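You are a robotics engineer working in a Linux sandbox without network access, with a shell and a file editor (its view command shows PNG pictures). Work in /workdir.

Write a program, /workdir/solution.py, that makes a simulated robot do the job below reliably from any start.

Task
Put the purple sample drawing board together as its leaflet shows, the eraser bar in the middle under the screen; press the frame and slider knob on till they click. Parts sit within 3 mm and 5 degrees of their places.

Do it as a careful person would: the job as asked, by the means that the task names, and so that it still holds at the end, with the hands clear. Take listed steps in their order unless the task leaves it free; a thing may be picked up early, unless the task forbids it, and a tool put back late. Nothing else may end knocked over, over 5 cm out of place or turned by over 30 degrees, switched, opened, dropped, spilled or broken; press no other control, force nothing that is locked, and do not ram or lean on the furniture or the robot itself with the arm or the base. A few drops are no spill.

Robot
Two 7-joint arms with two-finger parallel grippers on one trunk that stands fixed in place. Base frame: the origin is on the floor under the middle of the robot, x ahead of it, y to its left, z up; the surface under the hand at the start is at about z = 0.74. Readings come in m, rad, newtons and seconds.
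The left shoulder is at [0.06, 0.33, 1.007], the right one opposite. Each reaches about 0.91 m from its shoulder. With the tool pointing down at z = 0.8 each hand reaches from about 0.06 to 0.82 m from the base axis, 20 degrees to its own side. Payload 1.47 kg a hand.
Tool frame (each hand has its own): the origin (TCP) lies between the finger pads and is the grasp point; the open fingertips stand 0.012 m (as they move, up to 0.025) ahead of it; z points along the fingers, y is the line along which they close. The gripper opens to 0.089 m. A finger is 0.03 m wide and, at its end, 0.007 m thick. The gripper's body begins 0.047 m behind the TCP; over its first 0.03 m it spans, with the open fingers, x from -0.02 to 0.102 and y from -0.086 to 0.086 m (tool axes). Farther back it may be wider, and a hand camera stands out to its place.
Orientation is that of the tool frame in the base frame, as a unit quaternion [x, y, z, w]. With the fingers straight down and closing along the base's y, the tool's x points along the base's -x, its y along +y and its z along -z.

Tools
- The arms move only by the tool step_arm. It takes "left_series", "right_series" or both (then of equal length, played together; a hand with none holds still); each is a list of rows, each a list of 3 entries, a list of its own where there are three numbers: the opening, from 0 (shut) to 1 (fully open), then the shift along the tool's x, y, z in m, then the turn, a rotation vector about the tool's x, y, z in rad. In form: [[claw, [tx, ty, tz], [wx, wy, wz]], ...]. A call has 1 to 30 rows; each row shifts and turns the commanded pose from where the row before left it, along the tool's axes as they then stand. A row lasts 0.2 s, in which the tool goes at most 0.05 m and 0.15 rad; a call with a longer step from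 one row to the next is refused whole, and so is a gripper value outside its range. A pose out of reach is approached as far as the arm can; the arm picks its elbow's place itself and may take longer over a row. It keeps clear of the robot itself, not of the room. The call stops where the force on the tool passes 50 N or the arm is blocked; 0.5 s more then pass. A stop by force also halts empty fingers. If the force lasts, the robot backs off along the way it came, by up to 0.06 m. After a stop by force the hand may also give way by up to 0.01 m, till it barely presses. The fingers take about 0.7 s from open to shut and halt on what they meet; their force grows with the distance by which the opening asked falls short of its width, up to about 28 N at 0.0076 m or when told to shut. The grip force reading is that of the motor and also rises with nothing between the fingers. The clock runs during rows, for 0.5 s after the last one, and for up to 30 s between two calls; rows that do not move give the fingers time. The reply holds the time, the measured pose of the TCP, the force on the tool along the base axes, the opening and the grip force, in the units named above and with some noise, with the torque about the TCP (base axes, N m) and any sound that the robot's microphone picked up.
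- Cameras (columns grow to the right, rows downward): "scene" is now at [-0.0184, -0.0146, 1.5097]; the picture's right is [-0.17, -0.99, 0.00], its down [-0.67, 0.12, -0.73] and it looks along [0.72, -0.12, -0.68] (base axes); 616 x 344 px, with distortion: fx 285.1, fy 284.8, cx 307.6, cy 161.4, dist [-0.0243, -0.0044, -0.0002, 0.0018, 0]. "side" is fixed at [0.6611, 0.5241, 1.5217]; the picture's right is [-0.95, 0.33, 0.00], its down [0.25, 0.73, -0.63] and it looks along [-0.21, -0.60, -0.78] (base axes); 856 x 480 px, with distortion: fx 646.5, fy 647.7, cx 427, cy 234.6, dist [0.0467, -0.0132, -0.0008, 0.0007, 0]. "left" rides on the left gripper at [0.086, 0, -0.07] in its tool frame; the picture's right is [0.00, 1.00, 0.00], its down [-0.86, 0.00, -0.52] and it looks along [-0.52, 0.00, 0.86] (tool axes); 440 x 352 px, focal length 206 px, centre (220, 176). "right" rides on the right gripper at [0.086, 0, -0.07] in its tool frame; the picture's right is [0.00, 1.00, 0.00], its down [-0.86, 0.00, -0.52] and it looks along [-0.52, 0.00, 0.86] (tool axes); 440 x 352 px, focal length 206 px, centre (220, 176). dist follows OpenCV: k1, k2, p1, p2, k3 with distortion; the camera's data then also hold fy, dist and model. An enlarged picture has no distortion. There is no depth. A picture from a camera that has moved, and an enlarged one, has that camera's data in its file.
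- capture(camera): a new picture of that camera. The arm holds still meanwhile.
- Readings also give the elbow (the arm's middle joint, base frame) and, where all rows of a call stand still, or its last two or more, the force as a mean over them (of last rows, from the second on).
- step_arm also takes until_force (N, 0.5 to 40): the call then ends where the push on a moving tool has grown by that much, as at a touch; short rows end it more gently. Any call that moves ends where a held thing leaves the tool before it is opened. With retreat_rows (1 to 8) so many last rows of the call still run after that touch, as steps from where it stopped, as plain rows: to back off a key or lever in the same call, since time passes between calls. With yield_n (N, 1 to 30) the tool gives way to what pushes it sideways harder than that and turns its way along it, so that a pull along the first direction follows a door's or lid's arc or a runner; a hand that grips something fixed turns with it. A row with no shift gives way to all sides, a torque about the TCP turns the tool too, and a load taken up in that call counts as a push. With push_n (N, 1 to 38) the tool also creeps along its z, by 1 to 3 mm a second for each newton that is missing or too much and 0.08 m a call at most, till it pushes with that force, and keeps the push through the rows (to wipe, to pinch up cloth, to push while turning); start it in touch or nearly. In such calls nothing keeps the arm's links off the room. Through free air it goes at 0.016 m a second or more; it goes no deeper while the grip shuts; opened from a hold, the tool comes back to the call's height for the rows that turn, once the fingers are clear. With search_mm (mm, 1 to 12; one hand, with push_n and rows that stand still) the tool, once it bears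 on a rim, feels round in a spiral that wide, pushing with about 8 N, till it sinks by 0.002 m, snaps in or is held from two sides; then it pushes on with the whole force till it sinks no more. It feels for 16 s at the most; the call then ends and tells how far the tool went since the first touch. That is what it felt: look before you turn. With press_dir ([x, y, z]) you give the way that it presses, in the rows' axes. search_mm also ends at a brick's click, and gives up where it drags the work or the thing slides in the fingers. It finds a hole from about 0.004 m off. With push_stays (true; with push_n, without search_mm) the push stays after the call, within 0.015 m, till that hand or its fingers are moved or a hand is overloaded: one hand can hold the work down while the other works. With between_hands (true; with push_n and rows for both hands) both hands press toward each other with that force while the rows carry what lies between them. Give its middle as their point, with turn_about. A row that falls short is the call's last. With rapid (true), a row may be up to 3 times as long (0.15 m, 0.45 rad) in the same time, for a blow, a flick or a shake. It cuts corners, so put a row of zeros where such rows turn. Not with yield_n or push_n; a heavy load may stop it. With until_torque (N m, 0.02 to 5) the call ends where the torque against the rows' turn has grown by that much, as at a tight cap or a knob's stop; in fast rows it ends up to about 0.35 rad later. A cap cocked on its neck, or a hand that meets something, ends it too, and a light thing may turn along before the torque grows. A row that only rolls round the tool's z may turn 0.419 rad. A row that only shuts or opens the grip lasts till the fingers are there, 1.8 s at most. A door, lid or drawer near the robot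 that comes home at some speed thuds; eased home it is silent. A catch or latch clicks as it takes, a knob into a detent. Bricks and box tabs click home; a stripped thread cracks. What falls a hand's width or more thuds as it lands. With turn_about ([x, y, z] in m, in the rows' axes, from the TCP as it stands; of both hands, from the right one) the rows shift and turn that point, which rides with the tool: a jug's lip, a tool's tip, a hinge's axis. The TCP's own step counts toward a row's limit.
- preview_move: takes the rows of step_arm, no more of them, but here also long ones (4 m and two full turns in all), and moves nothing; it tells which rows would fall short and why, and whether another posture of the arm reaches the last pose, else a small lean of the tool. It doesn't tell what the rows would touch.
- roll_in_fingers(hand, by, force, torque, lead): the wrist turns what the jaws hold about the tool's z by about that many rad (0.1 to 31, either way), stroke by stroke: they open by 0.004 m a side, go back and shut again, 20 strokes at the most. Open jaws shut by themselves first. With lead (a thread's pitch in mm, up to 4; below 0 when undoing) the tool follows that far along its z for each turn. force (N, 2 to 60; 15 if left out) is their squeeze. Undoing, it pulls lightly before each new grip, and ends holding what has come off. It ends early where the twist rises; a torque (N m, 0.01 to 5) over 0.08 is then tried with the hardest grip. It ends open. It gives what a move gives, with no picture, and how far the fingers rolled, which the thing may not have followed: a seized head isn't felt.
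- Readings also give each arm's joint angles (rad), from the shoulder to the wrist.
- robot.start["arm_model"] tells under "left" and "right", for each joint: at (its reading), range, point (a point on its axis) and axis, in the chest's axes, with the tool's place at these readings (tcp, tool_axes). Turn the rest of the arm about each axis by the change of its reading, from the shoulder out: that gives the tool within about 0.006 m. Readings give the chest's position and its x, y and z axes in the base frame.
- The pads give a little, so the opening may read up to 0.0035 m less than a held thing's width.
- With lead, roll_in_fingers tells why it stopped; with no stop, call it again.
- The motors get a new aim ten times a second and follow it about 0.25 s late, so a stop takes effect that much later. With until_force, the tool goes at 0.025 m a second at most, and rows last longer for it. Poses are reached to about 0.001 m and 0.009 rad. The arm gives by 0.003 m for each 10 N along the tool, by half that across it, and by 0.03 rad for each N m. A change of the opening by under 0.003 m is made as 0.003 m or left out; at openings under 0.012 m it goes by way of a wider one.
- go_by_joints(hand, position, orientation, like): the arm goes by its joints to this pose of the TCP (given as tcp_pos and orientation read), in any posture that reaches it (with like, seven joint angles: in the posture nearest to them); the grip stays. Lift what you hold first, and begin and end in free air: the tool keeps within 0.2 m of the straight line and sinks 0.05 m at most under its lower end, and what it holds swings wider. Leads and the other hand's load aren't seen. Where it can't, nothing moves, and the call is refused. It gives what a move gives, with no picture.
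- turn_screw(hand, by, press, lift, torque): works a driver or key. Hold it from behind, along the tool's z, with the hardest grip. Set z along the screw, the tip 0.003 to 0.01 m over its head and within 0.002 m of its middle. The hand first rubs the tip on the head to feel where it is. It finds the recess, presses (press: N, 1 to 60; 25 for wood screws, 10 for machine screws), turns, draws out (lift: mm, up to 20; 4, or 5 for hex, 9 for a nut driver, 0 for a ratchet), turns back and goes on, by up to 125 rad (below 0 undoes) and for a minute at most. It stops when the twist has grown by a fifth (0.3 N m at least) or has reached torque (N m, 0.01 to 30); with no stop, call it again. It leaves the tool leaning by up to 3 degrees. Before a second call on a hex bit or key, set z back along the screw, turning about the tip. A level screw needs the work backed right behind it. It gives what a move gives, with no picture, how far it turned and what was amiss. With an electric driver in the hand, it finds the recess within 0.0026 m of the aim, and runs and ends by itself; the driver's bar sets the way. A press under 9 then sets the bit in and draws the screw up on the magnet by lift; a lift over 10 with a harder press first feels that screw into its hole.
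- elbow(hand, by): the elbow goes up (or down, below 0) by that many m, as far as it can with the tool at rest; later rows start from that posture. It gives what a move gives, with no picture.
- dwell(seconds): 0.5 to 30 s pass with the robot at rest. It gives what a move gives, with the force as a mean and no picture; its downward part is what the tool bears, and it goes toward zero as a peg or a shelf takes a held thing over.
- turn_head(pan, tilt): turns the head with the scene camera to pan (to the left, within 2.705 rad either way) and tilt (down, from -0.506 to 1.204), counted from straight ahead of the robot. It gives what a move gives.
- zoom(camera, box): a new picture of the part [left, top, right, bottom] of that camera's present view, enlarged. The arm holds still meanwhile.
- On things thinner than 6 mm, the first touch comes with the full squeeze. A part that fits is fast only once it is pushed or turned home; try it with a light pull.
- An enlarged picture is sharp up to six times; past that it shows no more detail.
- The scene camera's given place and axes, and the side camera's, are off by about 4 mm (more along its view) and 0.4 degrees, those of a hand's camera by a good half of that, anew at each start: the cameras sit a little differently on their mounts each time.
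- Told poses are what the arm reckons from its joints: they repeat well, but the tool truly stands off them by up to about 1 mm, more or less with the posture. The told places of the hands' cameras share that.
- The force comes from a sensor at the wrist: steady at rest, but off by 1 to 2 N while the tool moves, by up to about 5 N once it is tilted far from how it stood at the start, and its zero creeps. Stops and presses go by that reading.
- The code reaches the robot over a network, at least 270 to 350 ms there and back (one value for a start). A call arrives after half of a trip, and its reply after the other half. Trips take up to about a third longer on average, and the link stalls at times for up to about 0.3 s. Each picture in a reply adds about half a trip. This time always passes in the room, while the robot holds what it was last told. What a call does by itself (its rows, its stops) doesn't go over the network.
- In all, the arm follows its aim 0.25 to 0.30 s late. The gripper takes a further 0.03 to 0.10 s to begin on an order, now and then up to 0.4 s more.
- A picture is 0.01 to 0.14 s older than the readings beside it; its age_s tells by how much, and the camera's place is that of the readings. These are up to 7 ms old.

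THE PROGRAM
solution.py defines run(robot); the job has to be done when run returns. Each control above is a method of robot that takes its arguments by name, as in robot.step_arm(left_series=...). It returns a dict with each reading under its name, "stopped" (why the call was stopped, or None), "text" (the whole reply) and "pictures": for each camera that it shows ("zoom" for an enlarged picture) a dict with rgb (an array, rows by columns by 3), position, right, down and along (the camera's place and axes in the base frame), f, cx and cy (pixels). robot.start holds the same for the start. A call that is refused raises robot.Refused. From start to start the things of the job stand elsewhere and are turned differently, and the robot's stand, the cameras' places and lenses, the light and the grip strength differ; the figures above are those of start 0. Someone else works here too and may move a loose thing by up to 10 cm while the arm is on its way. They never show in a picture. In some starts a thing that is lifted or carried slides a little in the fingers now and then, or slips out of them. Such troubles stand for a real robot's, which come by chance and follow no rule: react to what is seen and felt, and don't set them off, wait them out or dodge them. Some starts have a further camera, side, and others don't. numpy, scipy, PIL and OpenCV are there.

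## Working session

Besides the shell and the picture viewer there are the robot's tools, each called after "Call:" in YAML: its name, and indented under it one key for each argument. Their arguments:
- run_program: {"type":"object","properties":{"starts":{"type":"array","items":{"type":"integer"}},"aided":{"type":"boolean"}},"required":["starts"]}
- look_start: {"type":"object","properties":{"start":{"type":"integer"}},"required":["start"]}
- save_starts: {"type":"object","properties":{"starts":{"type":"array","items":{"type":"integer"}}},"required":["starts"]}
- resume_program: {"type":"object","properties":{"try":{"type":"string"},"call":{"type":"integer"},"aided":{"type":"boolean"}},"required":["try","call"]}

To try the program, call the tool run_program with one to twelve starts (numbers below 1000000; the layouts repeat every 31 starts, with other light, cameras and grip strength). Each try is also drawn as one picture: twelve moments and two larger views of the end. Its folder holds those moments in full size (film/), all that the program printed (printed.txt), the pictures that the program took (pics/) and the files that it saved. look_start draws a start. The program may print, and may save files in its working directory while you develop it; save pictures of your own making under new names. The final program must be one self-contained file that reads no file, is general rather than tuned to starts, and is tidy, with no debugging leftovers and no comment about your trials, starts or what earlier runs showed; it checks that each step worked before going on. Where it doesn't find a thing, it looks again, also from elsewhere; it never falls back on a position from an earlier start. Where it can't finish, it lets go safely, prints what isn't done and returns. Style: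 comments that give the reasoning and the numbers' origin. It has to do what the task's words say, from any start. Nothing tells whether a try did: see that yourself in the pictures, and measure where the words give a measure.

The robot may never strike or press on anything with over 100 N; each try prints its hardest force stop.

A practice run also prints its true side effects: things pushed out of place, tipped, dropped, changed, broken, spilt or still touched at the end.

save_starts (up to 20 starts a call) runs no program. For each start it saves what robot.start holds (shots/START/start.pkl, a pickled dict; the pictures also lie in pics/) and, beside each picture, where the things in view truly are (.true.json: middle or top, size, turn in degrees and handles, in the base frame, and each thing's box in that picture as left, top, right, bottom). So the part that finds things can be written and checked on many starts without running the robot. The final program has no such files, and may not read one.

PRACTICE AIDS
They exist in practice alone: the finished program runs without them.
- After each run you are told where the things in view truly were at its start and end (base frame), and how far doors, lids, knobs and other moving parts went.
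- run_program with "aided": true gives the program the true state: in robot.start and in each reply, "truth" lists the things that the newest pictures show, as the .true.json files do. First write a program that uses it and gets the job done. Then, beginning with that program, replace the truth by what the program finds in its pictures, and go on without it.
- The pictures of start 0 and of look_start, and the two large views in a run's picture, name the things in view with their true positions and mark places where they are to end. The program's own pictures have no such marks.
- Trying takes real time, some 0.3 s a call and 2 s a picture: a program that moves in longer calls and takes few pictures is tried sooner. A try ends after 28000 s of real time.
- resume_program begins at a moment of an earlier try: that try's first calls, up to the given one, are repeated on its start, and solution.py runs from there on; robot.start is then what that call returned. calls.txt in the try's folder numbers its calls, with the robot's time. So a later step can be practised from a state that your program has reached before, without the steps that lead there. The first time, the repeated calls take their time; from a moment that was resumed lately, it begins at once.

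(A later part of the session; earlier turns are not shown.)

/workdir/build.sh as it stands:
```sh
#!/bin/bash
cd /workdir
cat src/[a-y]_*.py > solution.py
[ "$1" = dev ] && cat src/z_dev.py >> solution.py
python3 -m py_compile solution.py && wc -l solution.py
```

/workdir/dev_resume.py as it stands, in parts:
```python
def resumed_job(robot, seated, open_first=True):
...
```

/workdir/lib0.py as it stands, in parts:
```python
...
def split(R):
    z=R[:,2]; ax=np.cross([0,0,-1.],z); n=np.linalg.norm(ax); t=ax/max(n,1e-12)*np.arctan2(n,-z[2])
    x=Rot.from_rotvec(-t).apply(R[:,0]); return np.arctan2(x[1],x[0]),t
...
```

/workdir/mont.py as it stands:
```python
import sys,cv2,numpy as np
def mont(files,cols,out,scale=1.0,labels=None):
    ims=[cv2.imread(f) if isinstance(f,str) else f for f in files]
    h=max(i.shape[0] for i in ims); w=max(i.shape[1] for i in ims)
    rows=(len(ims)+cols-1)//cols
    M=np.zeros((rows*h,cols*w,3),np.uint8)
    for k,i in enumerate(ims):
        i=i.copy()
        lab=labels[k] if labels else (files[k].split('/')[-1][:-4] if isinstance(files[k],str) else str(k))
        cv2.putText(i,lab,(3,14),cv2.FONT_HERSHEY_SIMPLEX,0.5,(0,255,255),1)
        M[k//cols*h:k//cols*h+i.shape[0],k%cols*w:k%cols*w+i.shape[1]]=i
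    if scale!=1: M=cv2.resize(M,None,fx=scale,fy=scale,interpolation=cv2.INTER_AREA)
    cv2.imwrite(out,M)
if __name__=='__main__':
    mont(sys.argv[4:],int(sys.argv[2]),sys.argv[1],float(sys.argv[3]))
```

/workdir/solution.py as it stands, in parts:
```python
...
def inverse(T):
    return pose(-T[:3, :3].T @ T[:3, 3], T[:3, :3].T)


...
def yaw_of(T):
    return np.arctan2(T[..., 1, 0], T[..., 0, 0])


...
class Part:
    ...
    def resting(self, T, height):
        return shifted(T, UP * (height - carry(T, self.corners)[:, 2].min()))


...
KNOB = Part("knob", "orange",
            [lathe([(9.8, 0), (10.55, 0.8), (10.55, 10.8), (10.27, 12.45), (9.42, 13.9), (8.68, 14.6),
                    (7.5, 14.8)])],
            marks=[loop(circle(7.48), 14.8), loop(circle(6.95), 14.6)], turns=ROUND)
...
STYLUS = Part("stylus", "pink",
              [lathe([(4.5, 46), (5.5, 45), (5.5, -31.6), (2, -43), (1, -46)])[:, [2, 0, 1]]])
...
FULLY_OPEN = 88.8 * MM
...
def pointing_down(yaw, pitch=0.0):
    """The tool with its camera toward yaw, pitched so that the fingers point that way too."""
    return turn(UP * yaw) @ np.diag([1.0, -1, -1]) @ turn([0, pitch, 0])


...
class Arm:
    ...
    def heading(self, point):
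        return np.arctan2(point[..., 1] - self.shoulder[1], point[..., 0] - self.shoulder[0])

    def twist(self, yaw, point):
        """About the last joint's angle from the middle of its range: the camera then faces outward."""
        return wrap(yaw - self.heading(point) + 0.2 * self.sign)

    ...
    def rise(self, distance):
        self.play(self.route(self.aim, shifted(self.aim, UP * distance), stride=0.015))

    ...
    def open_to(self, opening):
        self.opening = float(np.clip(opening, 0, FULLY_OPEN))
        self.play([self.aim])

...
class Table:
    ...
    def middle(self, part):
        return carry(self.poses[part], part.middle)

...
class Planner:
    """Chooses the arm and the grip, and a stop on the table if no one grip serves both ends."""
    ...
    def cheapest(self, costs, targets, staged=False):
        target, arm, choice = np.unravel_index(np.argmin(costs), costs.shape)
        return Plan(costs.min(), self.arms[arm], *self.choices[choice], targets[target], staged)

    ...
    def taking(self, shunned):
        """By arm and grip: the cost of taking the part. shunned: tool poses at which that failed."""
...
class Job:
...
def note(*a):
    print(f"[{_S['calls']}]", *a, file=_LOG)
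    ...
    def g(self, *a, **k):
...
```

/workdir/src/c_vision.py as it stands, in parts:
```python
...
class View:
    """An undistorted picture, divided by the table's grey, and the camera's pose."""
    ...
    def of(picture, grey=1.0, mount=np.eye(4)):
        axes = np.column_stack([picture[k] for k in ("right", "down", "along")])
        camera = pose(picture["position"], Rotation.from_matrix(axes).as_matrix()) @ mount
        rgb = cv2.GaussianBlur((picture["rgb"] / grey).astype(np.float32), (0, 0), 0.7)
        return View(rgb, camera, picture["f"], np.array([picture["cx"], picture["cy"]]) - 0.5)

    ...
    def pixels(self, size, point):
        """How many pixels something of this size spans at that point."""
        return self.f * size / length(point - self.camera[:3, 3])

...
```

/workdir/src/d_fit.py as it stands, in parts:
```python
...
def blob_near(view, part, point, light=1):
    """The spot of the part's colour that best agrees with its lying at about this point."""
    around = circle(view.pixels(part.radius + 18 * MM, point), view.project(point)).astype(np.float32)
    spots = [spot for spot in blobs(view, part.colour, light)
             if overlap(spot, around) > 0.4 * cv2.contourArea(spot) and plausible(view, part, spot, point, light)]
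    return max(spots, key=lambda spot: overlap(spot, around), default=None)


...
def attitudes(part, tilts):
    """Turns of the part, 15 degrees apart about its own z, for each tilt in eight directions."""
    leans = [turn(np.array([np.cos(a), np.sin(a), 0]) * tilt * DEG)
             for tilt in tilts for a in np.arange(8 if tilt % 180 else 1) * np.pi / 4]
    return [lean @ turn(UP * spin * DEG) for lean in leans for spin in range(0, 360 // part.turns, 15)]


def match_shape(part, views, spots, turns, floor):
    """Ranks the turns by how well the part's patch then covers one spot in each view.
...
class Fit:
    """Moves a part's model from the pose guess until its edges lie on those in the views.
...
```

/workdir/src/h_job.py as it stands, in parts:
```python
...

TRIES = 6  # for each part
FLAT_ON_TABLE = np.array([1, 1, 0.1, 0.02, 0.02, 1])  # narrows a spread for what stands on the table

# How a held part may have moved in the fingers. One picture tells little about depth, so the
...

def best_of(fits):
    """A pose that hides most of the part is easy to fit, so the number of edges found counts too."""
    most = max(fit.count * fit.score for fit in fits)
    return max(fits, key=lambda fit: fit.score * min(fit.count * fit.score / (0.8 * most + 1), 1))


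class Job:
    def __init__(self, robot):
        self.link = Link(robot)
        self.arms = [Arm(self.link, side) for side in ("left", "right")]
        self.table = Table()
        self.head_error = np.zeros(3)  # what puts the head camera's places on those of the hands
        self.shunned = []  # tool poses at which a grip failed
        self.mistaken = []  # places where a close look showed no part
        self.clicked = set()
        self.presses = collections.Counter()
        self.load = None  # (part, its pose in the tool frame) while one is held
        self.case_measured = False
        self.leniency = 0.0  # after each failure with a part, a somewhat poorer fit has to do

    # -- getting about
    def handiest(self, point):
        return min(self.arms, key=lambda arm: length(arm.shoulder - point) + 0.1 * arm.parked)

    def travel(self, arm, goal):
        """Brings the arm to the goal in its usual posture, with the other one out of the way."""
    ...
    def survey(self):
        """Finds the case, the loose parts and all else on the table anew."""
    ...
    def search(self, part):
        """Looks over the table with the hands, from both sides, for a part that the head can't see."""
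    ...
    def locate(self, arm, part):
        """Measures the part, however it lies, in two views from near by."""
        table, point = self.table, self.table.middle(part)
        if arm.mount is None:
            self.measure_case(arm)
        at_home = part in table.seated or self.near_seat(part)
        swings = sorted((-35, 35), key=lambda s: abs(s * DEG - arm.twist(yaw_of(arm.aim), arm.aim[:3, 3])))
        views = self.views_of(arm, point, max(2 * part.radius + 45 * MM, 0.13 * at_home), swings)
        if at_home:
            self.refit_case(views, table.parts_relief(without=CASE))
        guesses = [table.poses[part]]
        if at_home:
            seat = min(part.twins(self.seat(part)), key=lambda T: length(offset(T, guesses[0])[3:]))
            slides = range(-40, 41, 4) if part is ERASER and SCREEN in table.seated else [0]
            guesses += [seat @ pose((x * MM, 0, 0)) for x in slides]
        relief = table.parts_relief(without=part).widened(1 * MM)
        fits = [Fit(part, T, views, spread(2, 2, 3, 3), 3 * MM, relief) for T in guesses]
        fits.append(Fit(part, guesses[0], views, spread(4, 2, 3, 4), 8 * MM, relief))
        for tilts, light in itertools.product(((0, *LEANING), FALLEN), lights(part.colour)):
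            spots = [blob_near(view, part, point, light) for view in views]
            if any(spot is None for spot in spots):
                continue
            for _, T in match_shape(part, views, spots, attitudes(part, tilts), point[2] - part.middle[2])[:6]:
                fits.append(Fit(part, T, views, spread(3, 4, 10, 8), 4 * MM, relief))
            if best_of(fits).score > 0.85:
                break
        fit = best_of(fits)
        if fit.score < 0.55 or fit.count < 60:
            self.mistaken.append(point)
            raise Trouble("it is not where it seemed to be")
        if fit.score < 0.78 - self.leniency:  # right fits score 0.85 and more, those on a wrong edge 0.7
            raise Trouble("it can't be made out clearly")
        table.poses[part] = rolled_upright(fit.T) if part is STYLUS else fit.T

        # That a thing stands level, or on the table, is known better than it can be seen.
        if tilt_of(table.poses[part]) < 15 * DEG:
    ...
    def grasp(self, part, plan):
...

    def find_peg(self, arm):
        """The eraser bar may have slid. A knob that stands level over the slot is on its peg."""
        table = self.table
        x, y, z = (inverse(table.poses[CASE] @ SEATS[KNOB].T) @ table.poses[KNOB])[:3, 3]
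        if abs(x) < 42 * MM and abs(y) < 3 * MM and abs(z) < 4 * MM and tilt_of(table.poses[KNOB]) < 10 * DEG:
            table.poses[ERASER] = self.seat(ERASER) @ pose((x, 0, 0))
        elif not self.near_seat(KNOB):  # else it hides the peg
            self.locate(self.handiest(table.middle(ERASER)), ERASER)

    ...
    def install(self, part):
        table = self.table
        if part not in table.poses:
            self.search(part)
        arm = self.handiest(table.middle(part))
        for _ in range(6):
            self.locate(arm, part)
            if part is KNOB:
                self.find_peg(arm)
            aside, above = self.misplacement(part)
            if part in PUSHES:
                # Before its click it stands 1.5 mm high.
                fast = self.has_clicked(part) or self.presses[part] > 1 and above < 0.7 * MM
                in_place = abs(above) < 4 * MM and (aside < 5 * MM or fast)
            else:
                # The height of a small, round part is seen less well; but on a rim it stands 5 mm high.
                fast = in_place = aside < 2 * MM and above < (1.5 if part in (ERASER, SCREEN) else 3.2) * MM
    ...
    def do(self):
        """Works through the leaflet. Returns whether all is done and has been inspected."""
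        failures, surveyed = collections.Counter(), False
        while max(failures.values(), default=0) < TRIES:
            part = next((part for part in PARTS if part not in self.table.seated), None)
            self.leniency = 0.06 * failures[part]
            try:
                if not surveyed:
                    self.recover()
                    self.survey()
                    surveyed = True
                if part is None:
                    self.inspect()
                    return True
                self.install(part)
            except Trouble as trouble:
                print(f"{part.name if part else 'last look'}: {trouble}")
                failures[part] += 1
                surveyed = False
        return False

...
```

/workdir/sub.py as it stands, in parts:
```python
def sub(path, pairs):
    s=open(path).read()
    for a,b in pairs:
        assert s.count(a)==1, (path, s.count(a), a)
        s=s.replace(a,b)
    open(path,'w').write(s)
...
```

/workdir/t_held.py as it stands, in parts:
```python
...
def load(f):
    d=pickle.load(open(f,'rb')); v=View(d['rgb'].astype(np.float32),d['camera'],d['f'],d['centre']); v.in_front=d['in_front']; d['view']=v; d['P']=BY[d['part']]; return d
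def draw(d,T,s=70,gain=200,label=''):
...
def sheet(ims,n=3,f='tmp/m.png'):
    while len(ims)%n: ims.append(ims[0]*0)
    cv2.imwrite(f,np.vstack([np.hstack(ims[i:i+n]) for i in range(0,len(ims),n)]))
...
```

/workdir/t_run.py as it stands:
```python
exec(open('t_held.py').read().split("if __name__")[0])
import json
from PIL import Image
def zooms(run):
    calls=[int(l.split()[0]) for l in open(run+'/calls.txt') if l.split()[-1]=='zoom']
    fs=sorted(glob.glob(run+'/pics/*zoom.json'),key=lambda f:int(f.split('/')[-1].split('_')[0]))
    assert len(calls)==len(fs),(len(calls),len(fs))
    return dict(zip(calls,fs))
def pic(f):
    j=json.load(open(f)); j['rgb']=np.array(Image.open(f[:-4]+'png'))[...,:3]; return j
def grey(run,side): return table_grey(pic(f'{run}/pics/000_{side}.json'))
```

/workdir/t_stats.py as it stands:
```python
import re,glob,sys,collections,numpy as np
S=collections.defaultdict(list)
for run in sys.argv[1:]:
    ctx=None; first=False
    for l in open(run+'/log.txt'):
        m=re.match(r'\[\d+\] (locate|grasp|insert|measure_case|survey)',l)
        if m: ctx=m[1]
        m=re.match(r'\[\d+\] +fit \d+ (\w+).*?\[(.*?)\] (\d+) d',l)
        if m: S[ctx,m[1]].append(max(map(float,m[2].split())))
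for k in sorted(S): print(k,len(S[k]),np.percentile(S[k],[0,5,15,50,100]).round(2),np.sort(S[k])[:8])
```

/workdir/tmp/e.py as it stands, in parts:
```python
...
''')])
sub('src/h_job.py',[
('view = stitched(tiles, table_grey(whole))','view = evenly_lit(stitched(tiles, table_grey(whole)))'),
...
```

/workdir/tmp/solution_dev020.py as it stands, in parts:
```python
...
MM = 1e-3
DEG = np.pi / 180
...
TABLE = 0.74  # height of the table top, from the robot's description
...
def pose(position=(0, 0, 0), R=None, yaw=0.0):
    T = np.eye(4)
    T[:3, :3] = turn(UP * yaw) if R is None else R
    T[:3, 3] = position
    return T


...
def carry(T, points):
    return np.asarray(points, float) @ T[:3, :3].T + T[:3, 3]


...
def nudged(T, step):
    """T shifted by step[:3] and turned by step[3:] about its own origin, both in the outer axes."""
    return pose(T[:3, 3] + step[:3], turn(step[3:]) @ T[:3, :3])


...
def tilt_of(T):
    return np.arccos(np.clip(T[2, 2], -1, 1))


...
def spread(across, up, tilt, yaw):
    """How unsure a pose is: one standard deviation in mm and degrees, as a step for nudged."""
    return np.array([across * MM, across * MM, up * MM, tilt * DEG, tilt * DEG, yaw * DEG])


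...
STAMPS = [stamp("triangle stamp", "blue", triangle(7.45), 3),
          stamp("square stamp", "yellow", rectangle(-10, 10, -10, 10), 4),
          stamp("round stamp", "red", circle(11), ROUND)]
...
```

```bash
cd /workdir && grep -n -A14 "install triangle" runs/028_start120/log.txt | cut -c1-330 | head -50; ls runs/028_start120/ov | tr '\n' ' '; cat t_ov.py
```

```text
67:[101] install triangle stamp t=163
68-[101] locate left triangle stamp t=163
69-[107]     fit 104 triangle stamp [0.71 0.71 0.7  0.71 0.72 0.71 0.71 0.71 0.9  0.91 0.65 0.69 0.63 0.64] 223 d [  -0.37   -1.01   13.84 -176.74   28.15    3.16] z 13.8 tilt 177.7
70-[107] aside 262.11 above 1.23
71-[107]   plan none
72-[107] grasp triangle stamp  t=173
73-[107] TROUBLE grasp no grip reaches it
74-[107] recover t=173
75-[107] survey t=173
76-[115]   sighted {'cas': (519, 84, 10, 0), 'era': (513, 95, 17, 0), 'scr': (523, 77, 15, 0), 'tri': (413, 249, 10, 0), 'squ': (727, 102, 10, 0), 'rou': (737, 34, 10, 0), 'fra': (621, -122, 7, 0), 'kno': (782, 48, 7, 0), 'sty': (592, 305, 21, 0)}
77:[115] install triangle stamp t=180
78-[115] locate left triangle stamp t=180
79-[123]     fit 120 triangle stamp [0.69 0.7  0.7  0.72 0.7  0.69 0.72 0.7  0.8  0.81 0.64 0.62 0.58 0.59] 225 d [ -0.29  -0.28  14.73 176.56 -27.72   0.12] z 14.7 tilt 178.7
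80-[123] aside 262.06 above 1.91
81-[123]   plan none
82-[123] grasp triangle stamp  t=195
83-[123] TROUBLE grasp no grip reaches it
84-[123] recover t=195
85-[123] survey t=195
86-[131]   sighted {'cas': (519, 84, 10, 0), 'era': (513, 95, 17, 0), 'scr': (523, 77, 15, 0), 'tri': (413, 249, 10, 0), 'squ': (727, 102, 10, 0), 'rou': (737, 34, 10, 0), 'fra': (621, -122, 7, 0), 'kno': (782, 48, 7, 0), 'sty': (592, 305, 21, 0)}
87:[131] install triangle stamp t=202
88-[131] locate left triangle stamp t=202
89-[139]     fit 136 triangle stamp [0.74 0.76 0.74 0.75 0.76 0.77 0.73 0.74 0.78 0.86 0.63 0.58 0.58 0.5 ] 223 d [ -0.4   -0.56  14.03 177.42 -28.02  -0.38] z 14.0 tilt 179.5
90-[139] aside 262.00 above 0.97
91-[139]   plan none
92-[139] grasp triangle stamp  t=217
93-[139] TROUBLE grasp no grip reaches it
94-[139] recover t=217
95-[139] survey t=217
96-[147]   sighted {'cas': (519, 84, 10, 0), 'era': (513, 95, 17, 0), 'scr': (523, 77, 15, 0), 'tri': (413, 249, 10, 0), 'squ': (727, 102, 10, 0), 'rou': (738, 34, 10, 0), 'fra': (621, -122, 7, 0), 'kno': (782, 48, 7, 0), 'sty': (592, 305, 21, 0)}
97:[147] install triangle stamp t=224
98-[147] locate left triangle stamp t=224
99-[155]     fit 151 triangle stamp [0.71 0.71 0.73 0.7  0.71 0.71 0.71 0.7  0.86 0.87 0.63 0.63 0.64 0.62] 225 d [  -0.4    -0.85   14.4  -176.9    28.57    1.81] z 14.4 tilt 178.6
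100-[155] aside 262.04 above 1.59
101-[155]   plan none
102-[155] grasp triangle stamp  t=241
103-[155] TROUBLE grasp no grip reaches it
104-[155] recover t=241
105-[155] survey t=241
106-[163]   sighted {'cas': (519, 84, 10, 0), 'era': (513, 95, 17, 0), 'scr': (523, 77, 15, 0), 'tri': (413, 249, 10, 0), 'squ': (727, 102, 10, 0), 'rou': (737, 34, 10, 0), 'fra': (621, -122, 7, 0), 'kno': (782, 48, 7, 0), 'sty': (592, 305, 21, 0)}
107:[163] install triangle stamp t=248
108-[163] locate left triangle stamp t=248
109-[170]     fit 167 triangle stamp [0.72 0.73 0.73 0.71 0.73 0.73 0.72 0.71 0.84 0.83 0.63 0.65 0.62 0.62] 222 d [  0.03  -0.58  13.78 175.78 -27.41  -4.32] z 13.8 tilt 176.5
110-[170] aside 261.98 above 1.39
111-[170]   plan none
112-[170] grasp triangle stamp  t=264
113-[170] TROUBLE grasp no grip reaches it
114-[170] recover t=264
115-[170] survey t=264
116-[178]   sighted {'cas': (519, 84, 10, 0), 'era': (513, 95, 17, 0), 'scr': (523, 77, 15, 0), 'tri': (413, 249, 10, 0), 'squ': (727, 102, 10, 0), 'rou': (737, 34, 10, 0), 'fra': (621, -122, 7, 0), 'kno': (782, 48, 7, 0), 'sty': (592, 305, 21, 0)}
009_survey.jpg 013_case.jpg 016_case.jpg 019_case.jpg 019_survey.jpg 022_eraser.jpg 025_eraser.jpg 028_eraser.jpg 039_case.jpg 039_eraser.jpg 043_case.jpg 043_eraser.jpg 055_case.jpg 055_eraser.jpg 058_case.jpg 058_eraser.jpg 062_screen.jpg 065_screen.jpg 068_screen.jpg 079_case.jpg 079_screen.jpg 083_case.jpg 083_screen.jpg 098_case.jpg 098_screen.jpg 101_case.jpg 101_screen.jpg 104_triangle.jpg 107_triangle.jpg 115_survey.jpg 120_triangle.jpg 123_triangle.jpg 131_survey.jpg 136_triangle.jpg 139_triangle.jpg 147_survey.jpg 151_triangle.jpg 155_triangle.jpg 163_survey.jpg 167_triangle.jpg 170_triangle.jpg 178_survey.jpg 183_triangle.jpg 186_triangle.jpg exec(open('t_run.py').read())
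def overview(run,n):
    """survey whose last zoom is call n"""
    Z=zooms(run); ks=sorted(Z); i=ks.index(n)
    sc=sorted(glob.glob(run+'/pics/*scene.json'),key=lambda f:int(f.split('/')[-1].split('_')[0]))
    idx=int(Z[n].split('/')[-1].split('_')[0]); whole=[f for f in sc if int(f.split('/')[-1].split('_')[0])<idx][-1]
    return Overview(evenly_lit(stitched([pic(Z[k]) for k in ks[i-3:i+1]],table_grey(pic(whole)))))
def survey(ov):
    t=Table(); t.poses[CASE]=ov.sightings(CASE,Relief())[0][1]; rel=t.parts_relief()
    for p in PARTS:
        f=ov.sightings(p,rel)
        if f: t.poses[p]=f[0][1]
    t.map_the_rest(ov); return t
def show(ov,t):
    im=np.clip(ov.view.rgb*140,0,255).astype(np.uint8)[...,::-1].copy()
    for m,c in ((ov.rest,(0,255,255)),(ov.leaflets,(255,0,0))):
        cv2.drawContours(im,cv2.findContours(m.view(np.uint8),cv2.RETR_LIST,cv2.CHAIN_APPROX_NONE)[0],-1,c,1)
    for c in cv2.findContours((t.strangers.heights>0).view(np.uint8),cv2.RETR_LIST,cv2.CHAIN_APPROX_NONE)[0]:
        p=at_height(c[:,0]*MM+Relief.CORNER,TABLE); cv2.polylines(im,[ov.view.project(p).astype(np.int32)],True,(0,0,255),1)
    for p,T in t.poses.items():
        m=np.any([ov.view.cover(p.solids,T)],0); cv2.drawContours(im,cv2.findContours(m.view(np.uint8),cv2.RETR_LIST,cv2.CHAIN_APPROX_NONE)[0],-1,(0,255,0),1)
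    return im
```

```bash
cd /workdir && python3 mont.py tmp/m.png 4 1 runs/028_start120/ov/104_triangle.jpg runs/028_start120/ov/107_triangle.jpg runs/028_start120/ov/120_triangle.jpg runs/028_start120/ov/123_triangle.jpg && cat t_run.py && ls runs/028_start120/pics | head -60 | tr '\n' ' '
```

```text
exec(open('t_held.py').read().split("if __name__")[0])
import json
from PIL import Image
def zooms(run):
    calls=[int(l.split()[0]) for l in open(run+'/calls.txt') if l.split()[-1]=='zoom']
    fs=sorted(glob.glob(run+'/pics/*zoom.json'),key=lambda f:int(f.split('/')[-1].split('_')[0]))
    assert len(calls)==len(fs),(len(calls),len(fs))
    return dict(zip(calls,fs))
def pic(f):
    j=json.load(open(f)); j['rgb']=np.array(Image.open(f[:-4]+'png'))[...,:3]; return j
def grey(run,side): return table_grey(pic(f'{run}/pics/000_{side}.json'))
000_left.json 000_left.png 000_right.json 000_right.png 000_scene.json 000_scene.png 000_side.json 000_side.png 007_scene.json 007_scene.png 008_zoom.json 008_zoom.png 009_zoom.json 009_zoom.png 010_zoom.json 010_zoom.png 011_zoom.json 011_zoom.png 016_zoom.json 016_zoom.png 020_zoom.json 020_zoom.png 024_zoom.json 024_zoom.png 028_zoom.json 028_zoom.png 032_zoom.json 032_zoom.png 035_zoom.json 035_zoom.png 050_zoom.json 050_zoom.png 055_zoom.json 055_zoom.png 069_zoom.json 069_zoom.png 073_zoom.json 073_zoom.png 078_zoom.json 078_zoom.png 082_zoom.json 082_zoom.png 086_zoom.json 086_zoom.png 099_zoom.json 099_zoom.png 104_zoom.json 104_zoom.png 121_zoom.json 121_zoom.png 124_zoom.json 124_zoom.png 128_zoom.json 128_zoom.png 131_zoom.json 131_zoom.png 136_scene.json 136_scene.png 137_zoom.json 137_zoom.png 
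```

View /workdir/tmp/m.png

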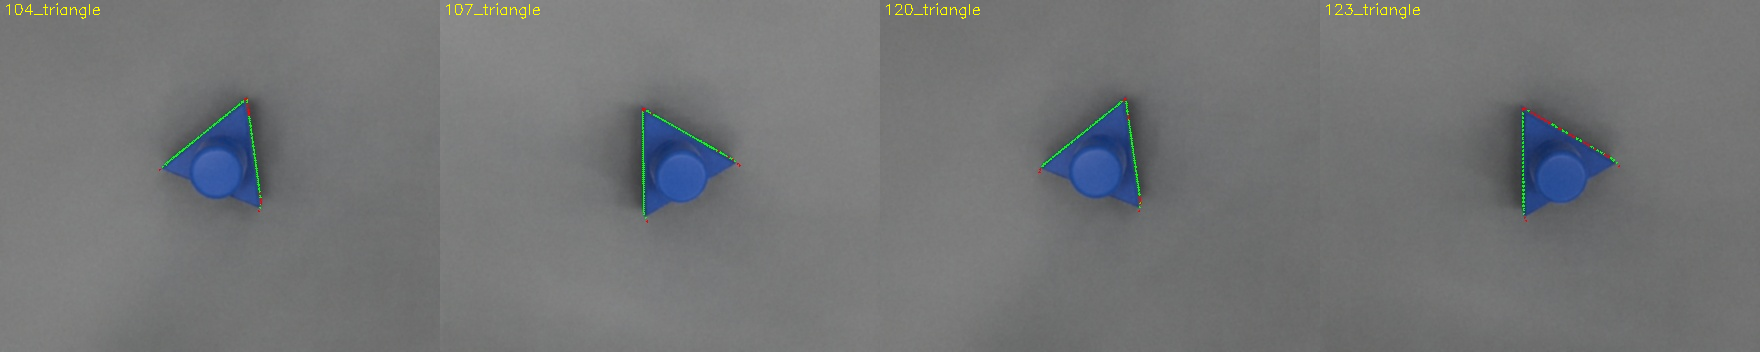

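```bash
cd /workdir && sed -n 1,40p t_held.py; tail -1 runs/028_start120/log.txt; python3 t_stats.py runs/028_* 2>&1 | tail -30
```

```text
import pickle,glob,sys,numpy as np,cv2
src=''.join(open(f).read() for f in sorted(glob.glob('src/[a-g]_*.py'))); exec(src)
np.set_printoptions(suppress=True,precision=2,linewidth=170)
BY={p.name:p for p in PARTS+[CASE]}
def load(f):
    d=pickle.load(open(f,'rb')); v=View(d['rgb'].astype(np.float32),d['camera'],d['f'],d['centre']); v.in_front=d['in_front']; d['view']=v; d['P']=BY[d['part']]; return d
def draw(d,T,s=70,gain=200,label=''):
    v=d['view']; part=d['P']
    P,uv,N,t=edge_points(part,T,v,v.camera,None)
    c=v.project(carry(T,part.middle)); k=280/s
    M=np.array([[k,0,280-k*c[0]],[0,k,280-k*c[1]]])
    im=cv2.warpAffine(np.clip(v.rgb*gain,0,255).astype(np.uint8)[...,::-1],M,(560,560),flags=cv2.INTER_CUBIC)
    if len(P):
        e,ok=nearest_edges(v,uv,N,2.5,v.tint(part.colour),t)
        for p,o in zip(uv,ok&(abs(e)<1.1)): cv2.circle(im,tuple(np.round((p*k+M[:,2])*16).astype(int)),20,(0,255,0) if o else (0,255,255),-1,shift=4)
    cv2.putText(im,label,(4,16),0,0.5,(0,255,255)); return im
def sheet(ims,n=3,f='tmp/m.png'):
    while len(ims)%n: ims.append(ims[0]*0)
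    cv2.imwrite(f,np.vstack([np.hstack(ims[i:i+n]) for i in range(0,len(ims),n)]))
if __name__=='__main__':
    sheet([draw(d,d['tool']@d['held'],label=f[-14:]) for f in sys.argv[1:] for d in [load(f)]])
[188] mounts [array([-1.55, -1.11,  3.41, -0.84,  0.93, -0.19]), None] real 251
('grasp', 'knob') 17 [0.82 0.85 0.86 0.97 1.  ] [0.82 0.86 0.86 0.86 0.88 0.89 0.9  0.96]
('grasp', 'round') 10 [0.9  0.9  0.93 0.97 0.99] [0.9  0.91 0.96 0.97 0.97 0.97 0.98 0.98]
('grasp', 'screen') 12 [0.9  0.9  0.91 0.92 0.99] [0.9  0.9  0.91 0.91 0.92 0.92 0.93 0.94]
('grasp', 'square') 12 [0.   0.45 0.82 0.9  0.99] [0.   0.82 0.82 0.9  0.9  0.9  0.91 0.92]
('grasp', 'stylus') 11 [0.91 0.93 0.95 0.97 0.99] [0.91 0.95 0.95 0.96 0.97 0.97 0.97 0.97]
('grasp', 'triangle') 11 [0.   0.42 0.86 0.97 1.  ] [0.   0.83 0.9  0.94 0.97 0.97 0.98 0.98]
('insert', 'case') 186 [0.67 0.8  0.85 0.96 1.  ] [0.67 0.7  0.73 0.73 0.74 0.75 0.77 0.78]
('insert', 'eraser') 24 [0.85 0.86 0.86 0.89 0.98] [0.85 0.86 0.86 0.86 0.86 0.86 0.88 0.88]
('insert', 'frame') 22 [0.75 0.8  0.85 0.88 0.9 ] [0.75 0.8  0.84 0.85 0.85 0.86 0.87 0.87]
('insert', 'knob') 26 [0.74 0.76 0.85 0.93 0.99] [0.74 0.74 0.8  0.85 0.85 0.86 0.88 0.91]
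('insert', 'round') 22 [0.86 0.88 0.91 0.99 1.  ] [0.86 0.88 0.89 0.91 0.94 0.94 0.97 0.97]
('insert', 'screen') 24 [0.88 0.9  0.92 0.92 1.  ] [0.88 0.9  0.91 0.92 0.92 0.92 0.92 0.92]
('insert', 'square') 22 [0.82 0.86 0.97 0.99 1.  ] [0.82 0.86 0.96 0.97 0.97 0.97 0.97 0.98]
('insert', 'stylus') 22 [0.89 0.91 0.93 0.95 1.  ] [0.89 0.91 0.91 0.93 0.93 0.93 0.93 0.93]
('insert', 'triangle') 24 [0.81 0.83 0.89 0.96 1.  ] [0.81 0.83 0.86 0.89 0.9  0.93 0.93 0.94]
('locate', 'case') 174 [0.72 0.78 0.84 0.94 1.  ] [0.72 0.72 0.74 0.75 0.75 0.76 0.77 0.77]
('locate', 'eraser') 36 [0.75 0.85 0.88 0.93 0.97] [0.75 0.82 0.86 0.87 0.88 0.88 0.89 0.9 ]
('locate', 'frame') 32 [0.9  0.94 0.95 0.98 0.99] [0.9  0.93 0.94 0.95 0.95 0.95 0.96 0.96]
('locate', 'knob') 51 [0.92 0.93 0.94 0.96 1.  ] [0.92 0.92 0.93 0.93 0.93 0.93 0.93 0.94]
('locate', 'round') 33 [0.85 0.86 0.9  0.93 0.98] [0.85 0.86 0.86 0.89 0.89 0.9  0.9  0.9 ]
('locate', 'screen') 23 [0.89 0.92 0.96 0.99 1.  ] [0.89 0.92 0.95 0.95 0.97 0.97 0.97 0.98]
('locate', 'square') 34 [0.85 0.87 0.9  0.96 1.  ] [0.85 0.86 0.88 0.89 0.9  0.9  0.91 0.91]
('locate', 'stylus') 22 [0.92 0.93 0.96 0.98 1.  ] [0.92 0.93 0.96 0.96 0.97 0.97 0.97 0.97]
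('locate', 'triangle') 39 [0.81 0.84 0.87 0.92 0.99] [0.81 0.82 0.84 0.84 0.85 0.86 0.87 0.87]
('measure_case', 'case') 23 [0.87 0.89 0.9  0.92 0.96] [0.87 0.89 0.9  0.9  0.9  0.9  0.91 0.91]
('measure_case', 'eraser') 5 [0.   0.18 0.55 0.92 0.94] [0.   0.92 0.92 0.93 0.94]
('measure_case', 'frame') 2 [0.95 0.95 0.96 0.97 0.99] [0.95 0.99]
('measure_case', 'round') 1 [0.98 0.98 0.98 0.98 0.98] [0.98]
('measure_case', 'screen') 1 [0.97 0.97 0.97 0.97 0.97] [0.97]
('measure_case', 'triangle') 2 [0.99 0.99 0.99 1.   1.  ] [0.99 1.  ]
```

```bash
cd /workdir && cat > t_loc.py <<'EOF'
exec(open('t_run.py').read())
import re
def mounts(run):
    l=open(run+'/log.txt').read().strip().split('\n')[-1]
    ms=eval(l[l.index('[',3):l.rindex(']')+1],{'array':np.array})
    return {s:(np.eye(4) if m is None else nudged(np.eye(4),m*1e-3)) for s,m in zip(('left','right'),ms)}
def views(run,ns,side):
    Z=zooms(run); return [View.of(pic(Z[n]),grey(run,side),mounts(run)[side]) for n in ns]
EOF
python3 - <<'EOF'
exec(open('t_loc.py').read())
run='runs/028_start120'; vs=views(run,(104,107),'left'); part=STAMPS[0]
T=pose((0.4166,0.2485,TABLE),yaw=-158*DEG)
spots=[blob_near(v,part,carry(T,part.middle)) for v in vs]
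ims=[]
for _,G in match_shape(part,vs,spots,attitudes(part,(0,)),TABLE)[:1]:
    f=Fit(part,G,vs,spread(3,4,10,8),4*MM); print(_,f.score,f.count,f.T[:3,3],tilt_of(f.T)/DEG)
    for v in vs: ims.append(draw(dict(view=v,P=part),f.T,s=90,gain=260)); print(v.camera[:3,3]-f.T[:3,3], v.pixels(MM,f.T[:3,3]))
sheet(ims,2)
EOF
```

```text
0.8609137528222127 0.7028753993610224 313 [0.42 0.25 0.74] 0.1847173994462713
[ 0.01 -0.04  0.19] 3.9463474305900763
[0.03 0.04 0.19] 3.9402635880037526
```

View /workdir/tmp/m.png

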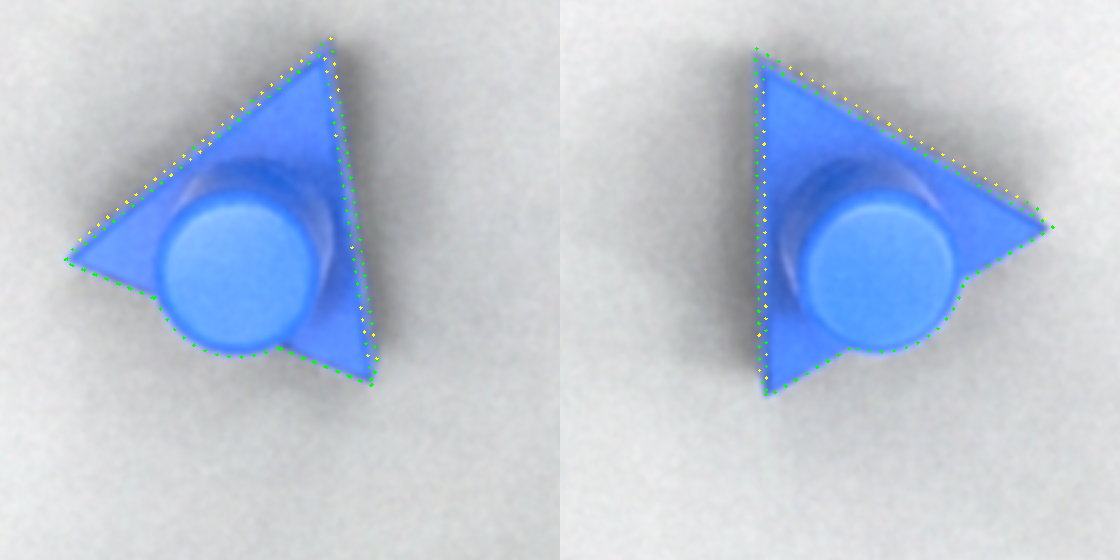

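```bash
cd /workdir && cat > t_moves.py <<'EOF'
import sys,glob,re,numpy as np
for run in sorted(sum([glob.glob(a) for a in sys.argv[1:]],[])):
    try: L=open(run+'/log.txt').read().split('\n')
    except: continue
    prev=None; why=''
    for l in L:
        if 'TROUBLE' in l: why=l.split('TROUBLE')[1][:75]
        if 'sighted' in l:
            d=eval(l[l.index('{'):])
            if prev and why:
                mv={k:(prev.get(k),v) for k,v in d.items() if k not in prev or (np.hypot(*np.subtract(v[:2],prev[k][:2]))>12 and np.hypot(*np.subtract(v[:2],d['cas'][:2]))>(0 if k in('cas',) or 'left the tool' in why and k==cur else 125))}
                print(run[5:],why,'|',cur,mv); why=''
            prev=d
        m=re.search(r'\] install (\w{3})',l)
        if m: cur=m[1]
        elif prev is None: cur=''
EOF
python3 t_moves.py 'runs/02[4-8]_*' | grep -v start120 | cut -c1-220
```

```text
024_start32  recover stopped in row 3 (left hand): the held thing left the tool; the co | scr {'scr': ((721, 279, 19, 0), (747, 280, 19, 0))}
024_start32  grasp the fingers did not close on it | scr {}
024_start32  locate it is not where it seemed to be | scr {}
024_start32  locate it is not where it seemed to be | scr {}
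024_start36  go the right arm fell short by 34 mm | tri {}
024_start36  grasp it is no longer where it was | tri {'tri': ((735, -68, 10, 0), (723, 19, 10, 0))}
024_start36  refit_case the case is not where it was | tri {'tri': ((723, 19, 10, 0), (473, 34, 10, 0))}
024_start49  insert it is not in the fingers as it was | squ {'squ': ((500, 242, 10, 0), (390, 149, 10, 0))}
024_start49  grasp the fingers did not close on it | rou {'rou': ((822, 367, 10, 0), (912, 403, 10, 0))}
024_start49  grasp no grip reaches it | rou {}
024_start49  grasp no grip reaches it | rou {}
024_start49  grasp no grip reaches it | rou {}
024_start49  grasp no grip reaches it | rou {}
024_start50  grasp it is no longer where it was | era {'era': ((575, 171, 11, 0), (621, 135, 11, 0))}
024_start50  go the left arm fell short by 30 mm | scr {'scr': ((760, 286, 19, 0), (448, -30, 3, 0))}
024_start50  grasp the fingers met something on the way down | tri {}
024_start50  grasp the fingers met something on the way down | tri {}
024_start50  refit_case the case is not where it was | tri {}
024_start50  go stopped in row 8 (left hand): the held thing left the tool; the command | squ {'squ': ((702, 169, 10, 0), (512, 31, 11, 0))}
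024_start50  refit_case the case is not where it was | squ {}
024_start50  grasp the fingers did not close on it | rou {}
024_start50  grasp the fingers did not close on it | rou {}
024_start50  refit_case the case is not where it was | rou {}
024_start50  install it does not sit | kno {}
024_start50  locate it is not where it seemed to be | kno {}
024_start50  locate it is not where it seemed to be | kno {}
024_start50  locate it is not where it seemed to be | kno {}
024_start50  locate it is not where it seemed to be | kno {}
024_start53  go stopped in row 12 (left hand): the held thing left the tool; the comman | era {'era': ((493, 362, 11, 0), (576, 179, 12, 0))}
024_start53  go stopped in row 5 (left hand): the held thing left the tool; the command | fra {'fra': ((639, -83, 8, 1), (630, -25, 21, 9))}
024_start59  grasp it is no longer where it was | rou {'rou': ((788, -12, 10, 0), (805, -100, 10, 0))}
024_start61  insert it is not in the fingers as it was | squ {'squ': ((723, -203, 10, 0), (479, -58, 10, 0))}
024_start61  insert it is not in the fingers as it was | squ {}
024_start61  insert it is not in the fingers as it was | squ {}
024_start61  insert it is not in the fingers as it was | squ {'squ': ((479, -59, 10, 0), (449, -59, 10, 0))}
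024_start61  insert it is not in the fingers as it was | squ {}
027_start100  locate the left hand can't look there | era {}
027_start100  locate the left hand can't look there | era {}
027_start100  locate the left hand can't look there | era {}
027_start100  locate the left hand can't look there | era {}
027_start100  locate the left hand can't look there | era {}
027_start101  grasp it is no longer where it was | era {'era': ((631, 207, 11, 0), (624, 270, 17, 11))}
027_start103  go stopped in row 8 (left hand): the held thing left the tool; the command | era {'era': ((637, 159, 33, 13), (602, 33, 31, 0))}
027_start103  go stopped in row 7 (left hand): the held thing left the tool; the command | scr {'scr': ((699, 150, 19, 0), (623, 6, 23, 0))}
027_start105  insert stopped in row 1 (left hand): the held thing left the tool; the com | era {'era': ((644, 152, 27, 0), (594, -111, 17, 0))}
027_start105  grasp the fingers met something on the way down | sty {}
027_start106  locate it is not where it seemed to be | era {'era': ((623, 183, 11, 0), (645, 211, 38, 15))}
027_start106  locate it is not where it seemed to be | era {'era': ((645, 211, 38, 15), (623, 182, 11, 0))}
027_start107  grasp no grip reaches it | era {}
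027_start107  insert it is not in the fingers as it was | kno {'kno': ((655, -74, 7, 0), (419, 30, 7, 0))}
027_start107  grasp no grip reaches it | sty {}
027_start107  grasp no grip reaches it | sty {}
027_start108  grasp it is no longer where it was | rou {'rou': ((729, -42, 10, 0), (713, -105, 10, 0))}
027_start108  grasp no grip reaches it | sty {}
028_start112  grasp it is no longer where it was | era {'era': ((577, 172, 12, 0), (527, 180, 11, 0))}
028_start113  grasp it is no longer where it was | era {'era': ((704, 326, 11, 0), (648, 370, 17, 14)), 'scr': ((784, 270, 3, 0), (767, 265, 19, 0))}
028_start114  locate it can't be made out clearly | kno {}
028_start115  go stopped in row 1 (left hand): the held thing left the tool; the command | fra {}
028_start116  grasp it is no longer where it was | era {'era': ((484, 131, 12, 0), (488, 231, 12, 0))}
028_start118  grasp it is no longer where it was | era {'era': ((514, 181, 12, 0), (424, 222, 12, 0))}
028_start121  grasp it is no longer where it was | tri {}
028_start122  grasp it is no longer where it was | squ {'squ': ((480, -5, 11, 0), (427, 26, 10, 0))}
```

```bash
cd /workdir && cat dev_resume.py; echo ------; cat exp.py; echo -----; cat sub.py; grep -n "\] install\|\] inspect" runs/028_start117/log.txt; grep -n -B3 -A12 "TROUBLE" runs/028_start114/log.txt | cut -c1-260
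```

```text
def resumed_job(robot, seated, open_first=True):
    pics = {c: robot.capture(camera=c)["pictures"][c] for c in ("left", "right")}
    robot.start["pictures"] = pics
    job = Job(robot)
    for arm in job.arms:
        arm.opening = FULLY_OPEN
    job.survey()
    for p in PARTS[:seated]:
        job.table.poses[p] = job.seat(p); job.table.seated.append(p)
    return job
def tell(r):
    note("TEXT", " | ".join(l for l in r['text'].split('\n') if not l.startswith(('left_', 'right_', 'chest', 'head', 'clock', 'left joints', 'right joints'))))
------

def run(robot):
    pics = {c: robot.capture(camera=c)["pictures"][c] for c in ("left", "right")}
    robot.start["pictures"] = pics
    job = Job(robot)
    L, R = job.arms
    def show(tag, a):
        note(tag, a.side, a.reading("joint angles"), "elbow", a.reading("elbow"), "off", np.r_[offset(a.tool, a.aim)[:3] / MM, offset(a.tool, a.aim)[3:] / DEG], "t", job.link.readings["clock"])
    def joints(a, goal):
        p = goal[:3, 3]
        like = [-a.sign * a.heading(p), 0.2, 0, 1.9, 0, 1.1, a.sign * a.twist(lean_and_yaw(goal)[1], p)]
        r = job.link("go_by_joints", hand=a.side, position=p.tolist(), orientation=Rotation.from_matrix(goal[:3, :3]).as_quat().tolist(), like=[float(x) for x in like])
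        a.aim = goal; tell(r); show("joints", a)
    def elbow(a):
        r = job.link("elbow", hand=a.side, by=0.3); tell(r); show("elbow", a)
    show("start", L)
    elbow(L)
    for a in (L, R):
        job.park(a); show("parked", a)
        joints(a, a.aim)
        for pt in ((0.70, 0.0), (0.44, 0.28), (0.46, 0.10), (0.8, 0.3), (0.6, -0.1)):
            pt = np.array([pt[0], pt[1] * a.sign, 0.75])
            if a.parked:
                h = a.heading(pt); p = a.shoulder + turn(UP * h) @ (0.5, 0, -0.07)
                joints(a, pose(p, pointing_down(h))); a.parked = False
            for sw in (-35, 35):
                a.go(a.viewpoint(pt, sw * DEG, 0.19)); show(f"view {pt} {sw}", a)
            a.go(pose(pt + UP * 0.07, pointing_down(a.heading(pt) + 1.5, 0.2))); show("down", a)
            if abs(a.reading("joint angles")[2]) > 0.2: elbow(a)
        job.park(a); show("parked", a)
-----
def sub(path, pairs):
    s=open(path).read()
    for a,b in pairs:
        assert s.count(a)==1, (path, s.count(a), a)
        s=s.replace(a,b)
    open(path,'w').write(s)
def between(path, a, b, new):
    s=open(path).read(); i=s.index(a); j=s.index(b,i) if b else len(s)
    open(path,'w').write(s[:i]+new+s[j:])
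7:[19] install eraser bar t=38
34:[55] install screen t=99
65:[97] install triangle stamp t=160
96:[152] install square stamp t=243
122:[192] install round stamp t=306
148:[227] install frame t=364
183:[287] install knob t=454
221:[353] install stylus t=559
252:[398] inspect t=626
184-[299]     fit 296 knob [1. 1. 1. 1. 1. 1. 1. 1. 1.] 409 d [-0.55  0.97  0.14 -0.12  0.09 -0.2 ] z 0.1 tilt 0.1
185-[299] locate left eraser bar t=467
186-[305]     fit 302 case [0.95] 460 d [-0.18  0.07  0.04  0.    0.   -0.01] z 0.2 tilt 0.0
187:[305] TROUBLE locate it can't be made out clearly
188-[305]     fit 302 eraser bar [0.7  0.22 0.15 0.15 0.21 0.16 0.27 0.27 0.34 0.32 0.38 0.73 0.34 0.33 0.25 0.25 0.28 0.23 0.24 0.15 0.18 0.16 0.75] 105 d [ 0.37  0.85  0.78 -0.06 -0.45  1.37] z 5.9 tilt 0.4
189-[305] recover t=477
190-[305] survey t=477
191-[313]   sighted {'cas': (606, 110, 10, 0), 'era': (593, 110, 17, 0), 'scr': (614, 110, 15, 0), 'tri': (637, 209, 23, 0), 'squ': (605, 206, 23, 0), 'rou': (570, 205, 23, 0), 'fra': (614, 110, 21, 0), 'kno': (674, -59, 7, 0), 'sty': (555, 353, 21, 0)}
192-[313] install knob t=484
193-[313] locate right knob t=484
194-[320]     fit 317 knob [1. 1. 1. 1. 1. 1. 1. 1. 1.] 403 d [-0.77  0.22 -0.44  0.   -0.1   0.04] z -0.4 tilt 0.1
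195-[320] locate left eraser bar t=500
196-[330]     fit 326 case [0.96] 465 d [ 0.29  0.1  -0.03 -0.    0.01 -0.02] z 0.2 tilt 0.0
197-[330]     fit 326 eraser bar [0.81 0.17 0.21 0.22 0.2  0.21 0.33 0.22 0.33 0.31 0.32 0.82 0.34 0.32 0.29 0.33 0.26 0.12 0.17 0.08 0.1  0.12 0.78 0.82] 109 d [ 0.6   0.06  1.06  0.29 -1.11  0.06] z 6.2 tilt 1.1
198-[330] aside 207.47 above -21.95
199-[330]   plan right hold 0 pitch 0 roll 0 cost 1.2 staged False tilt after 0
```

```bash
cd /workdir && python3 - <<'EOF'
from sub import *
sub('src/h_job.py',[
("""        self.leniency = 0.0  # after each failure with a part, a somewhat poorer fit has to do
""","""        self.setbacks = 0  # how often the present step has failed

    @property
    def leniency(self):
        \"\"\"After each failure with a part, a somewhat poorer fit has to do.\"\"\"
        return 0.06 * self.setbacks
"""),
("""        swings = sorted((-35, 35), key=lambda s: abs(s * DEG - arm.twist(yaw_of(arm.aim), arm.aim[:3, 3])))
""","""        swings = sorted(SWINGS[self.setbacks % len(SWINGS)],
                        key=lambda s: abs(s * DEG - arm.twist(yaw_of(arm.aim), arm.aim[:3, 3])))
"""),
("""            if best_of(fits).score > 0.85:
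                break
        fit = best_of(fits)
""","""            if likeliest(part, fits).score > 0.85:
                break
        fit = likeliest(part, fits)
"""),
("""            self.leniency = 0.06 * failures[part]
""","""            self.setbacks = failures[part]
"""),
("""TRIES = 6  # for each part
""","""TRIES = 6  # for each part
SWINGS = [(-35, 35), (-75, 30), (-30, 75)]  # degrees round a part: each try looks from other sides
"""),
("""def best_of(fits):
    \"\"\"A pose that hides most of the part is easy to fit, so the number of edges found counts too.\"\"\"
    most = max(fit.count * fit.score for fit in fits)
    return max(fits, key=lambda fit: fit.score * min(fit.count * fit.score / (0.8 * most + 1), 1))
""","""def best_of(fits, handicap=lambda fit: 0):
    \"\"\"A pose that hides most of the part is easy to fit, so the number of edges found counts too.\"\"\"
    most = max(fit.count * fit.score for fit in fits)
    return max(fits, key=lambda fit: fit.score * min(fit.count * fit.score / (0.8 * most + 1), 1) - handicap(fit))


def likeliest(part, fits):
    \"\"\"The best fit, given that parts seldom fall over and never lie in the table (heights err by 2 mm).\"\"\"
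    def handicap(fit):
        sunk = TABLE - 2 * MM - carry(fit.T, part.corners)[:, 2].min()
        return max(sunk, 0) / (20 * MM) + 0.06 * (tilt_of(fit.T) > 25 * DEG and part is not STYLUS)
    return best_of(fits, handicap)
"""),
("def find_peg(self, arm):","def find_peg(self):"),
("self.find_peg(arm)","self.find_peg()"),
])
EOF
cat > exp.py <<'EOF'


def topple(job, part, spot, swing, pitch, height):
    """practice only: lays a part down badly"""
    t = job.table
    job.locate(job.handiest(t.middle(part)), part)
    P = Planner(t, job.arms, part)
    plan = P.cheapest(P.taking([])[None] + np.array([abs(g[2, 0] + 0.27) * 30 for _, g in P.choices]), [t.poses[part]])
    job.grasp(part, plan); arm = plan.arm; arm.rise(20 * MM)
    spot = np.r_[spot, TABLE]
    R = pointing_down(arm.heading(spot) + swing * DEG, pitch * DEG) @ job.load[1][:3, :3]
    stop = part.resting(pose(spot, R), TABLE + height * MM)
    job.travel(arm, stop @ inverse(job.load[1]))
    note("toppling at tilt", tilt_of(stop) / DEG)
    arm.open_to(FULLY_OPEN); job.load = None; arm.rise(40 * MM)

def run(robot):
    try:
        job = resumed_job(robot, 2)
        topple(job, STAMPS[0], (0.50, -0.30), 40, 55, 15)
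        topple(job, STAMPS[1], (0.42, 0.17), -60, 55, 15)
        topple(job, STAMPS[2], (0.68, 0.15), 0, 55, 15)
        topple(job, KNOB, (0.68, -0.08), 0, 55, 15)
        job.survey()
    except Exception: note(traceback.format_exc()); raise
EOF
./build.sh dev; cat dev_resume.py exp.py >> solution.py
```

```text
1827 solution.py
```

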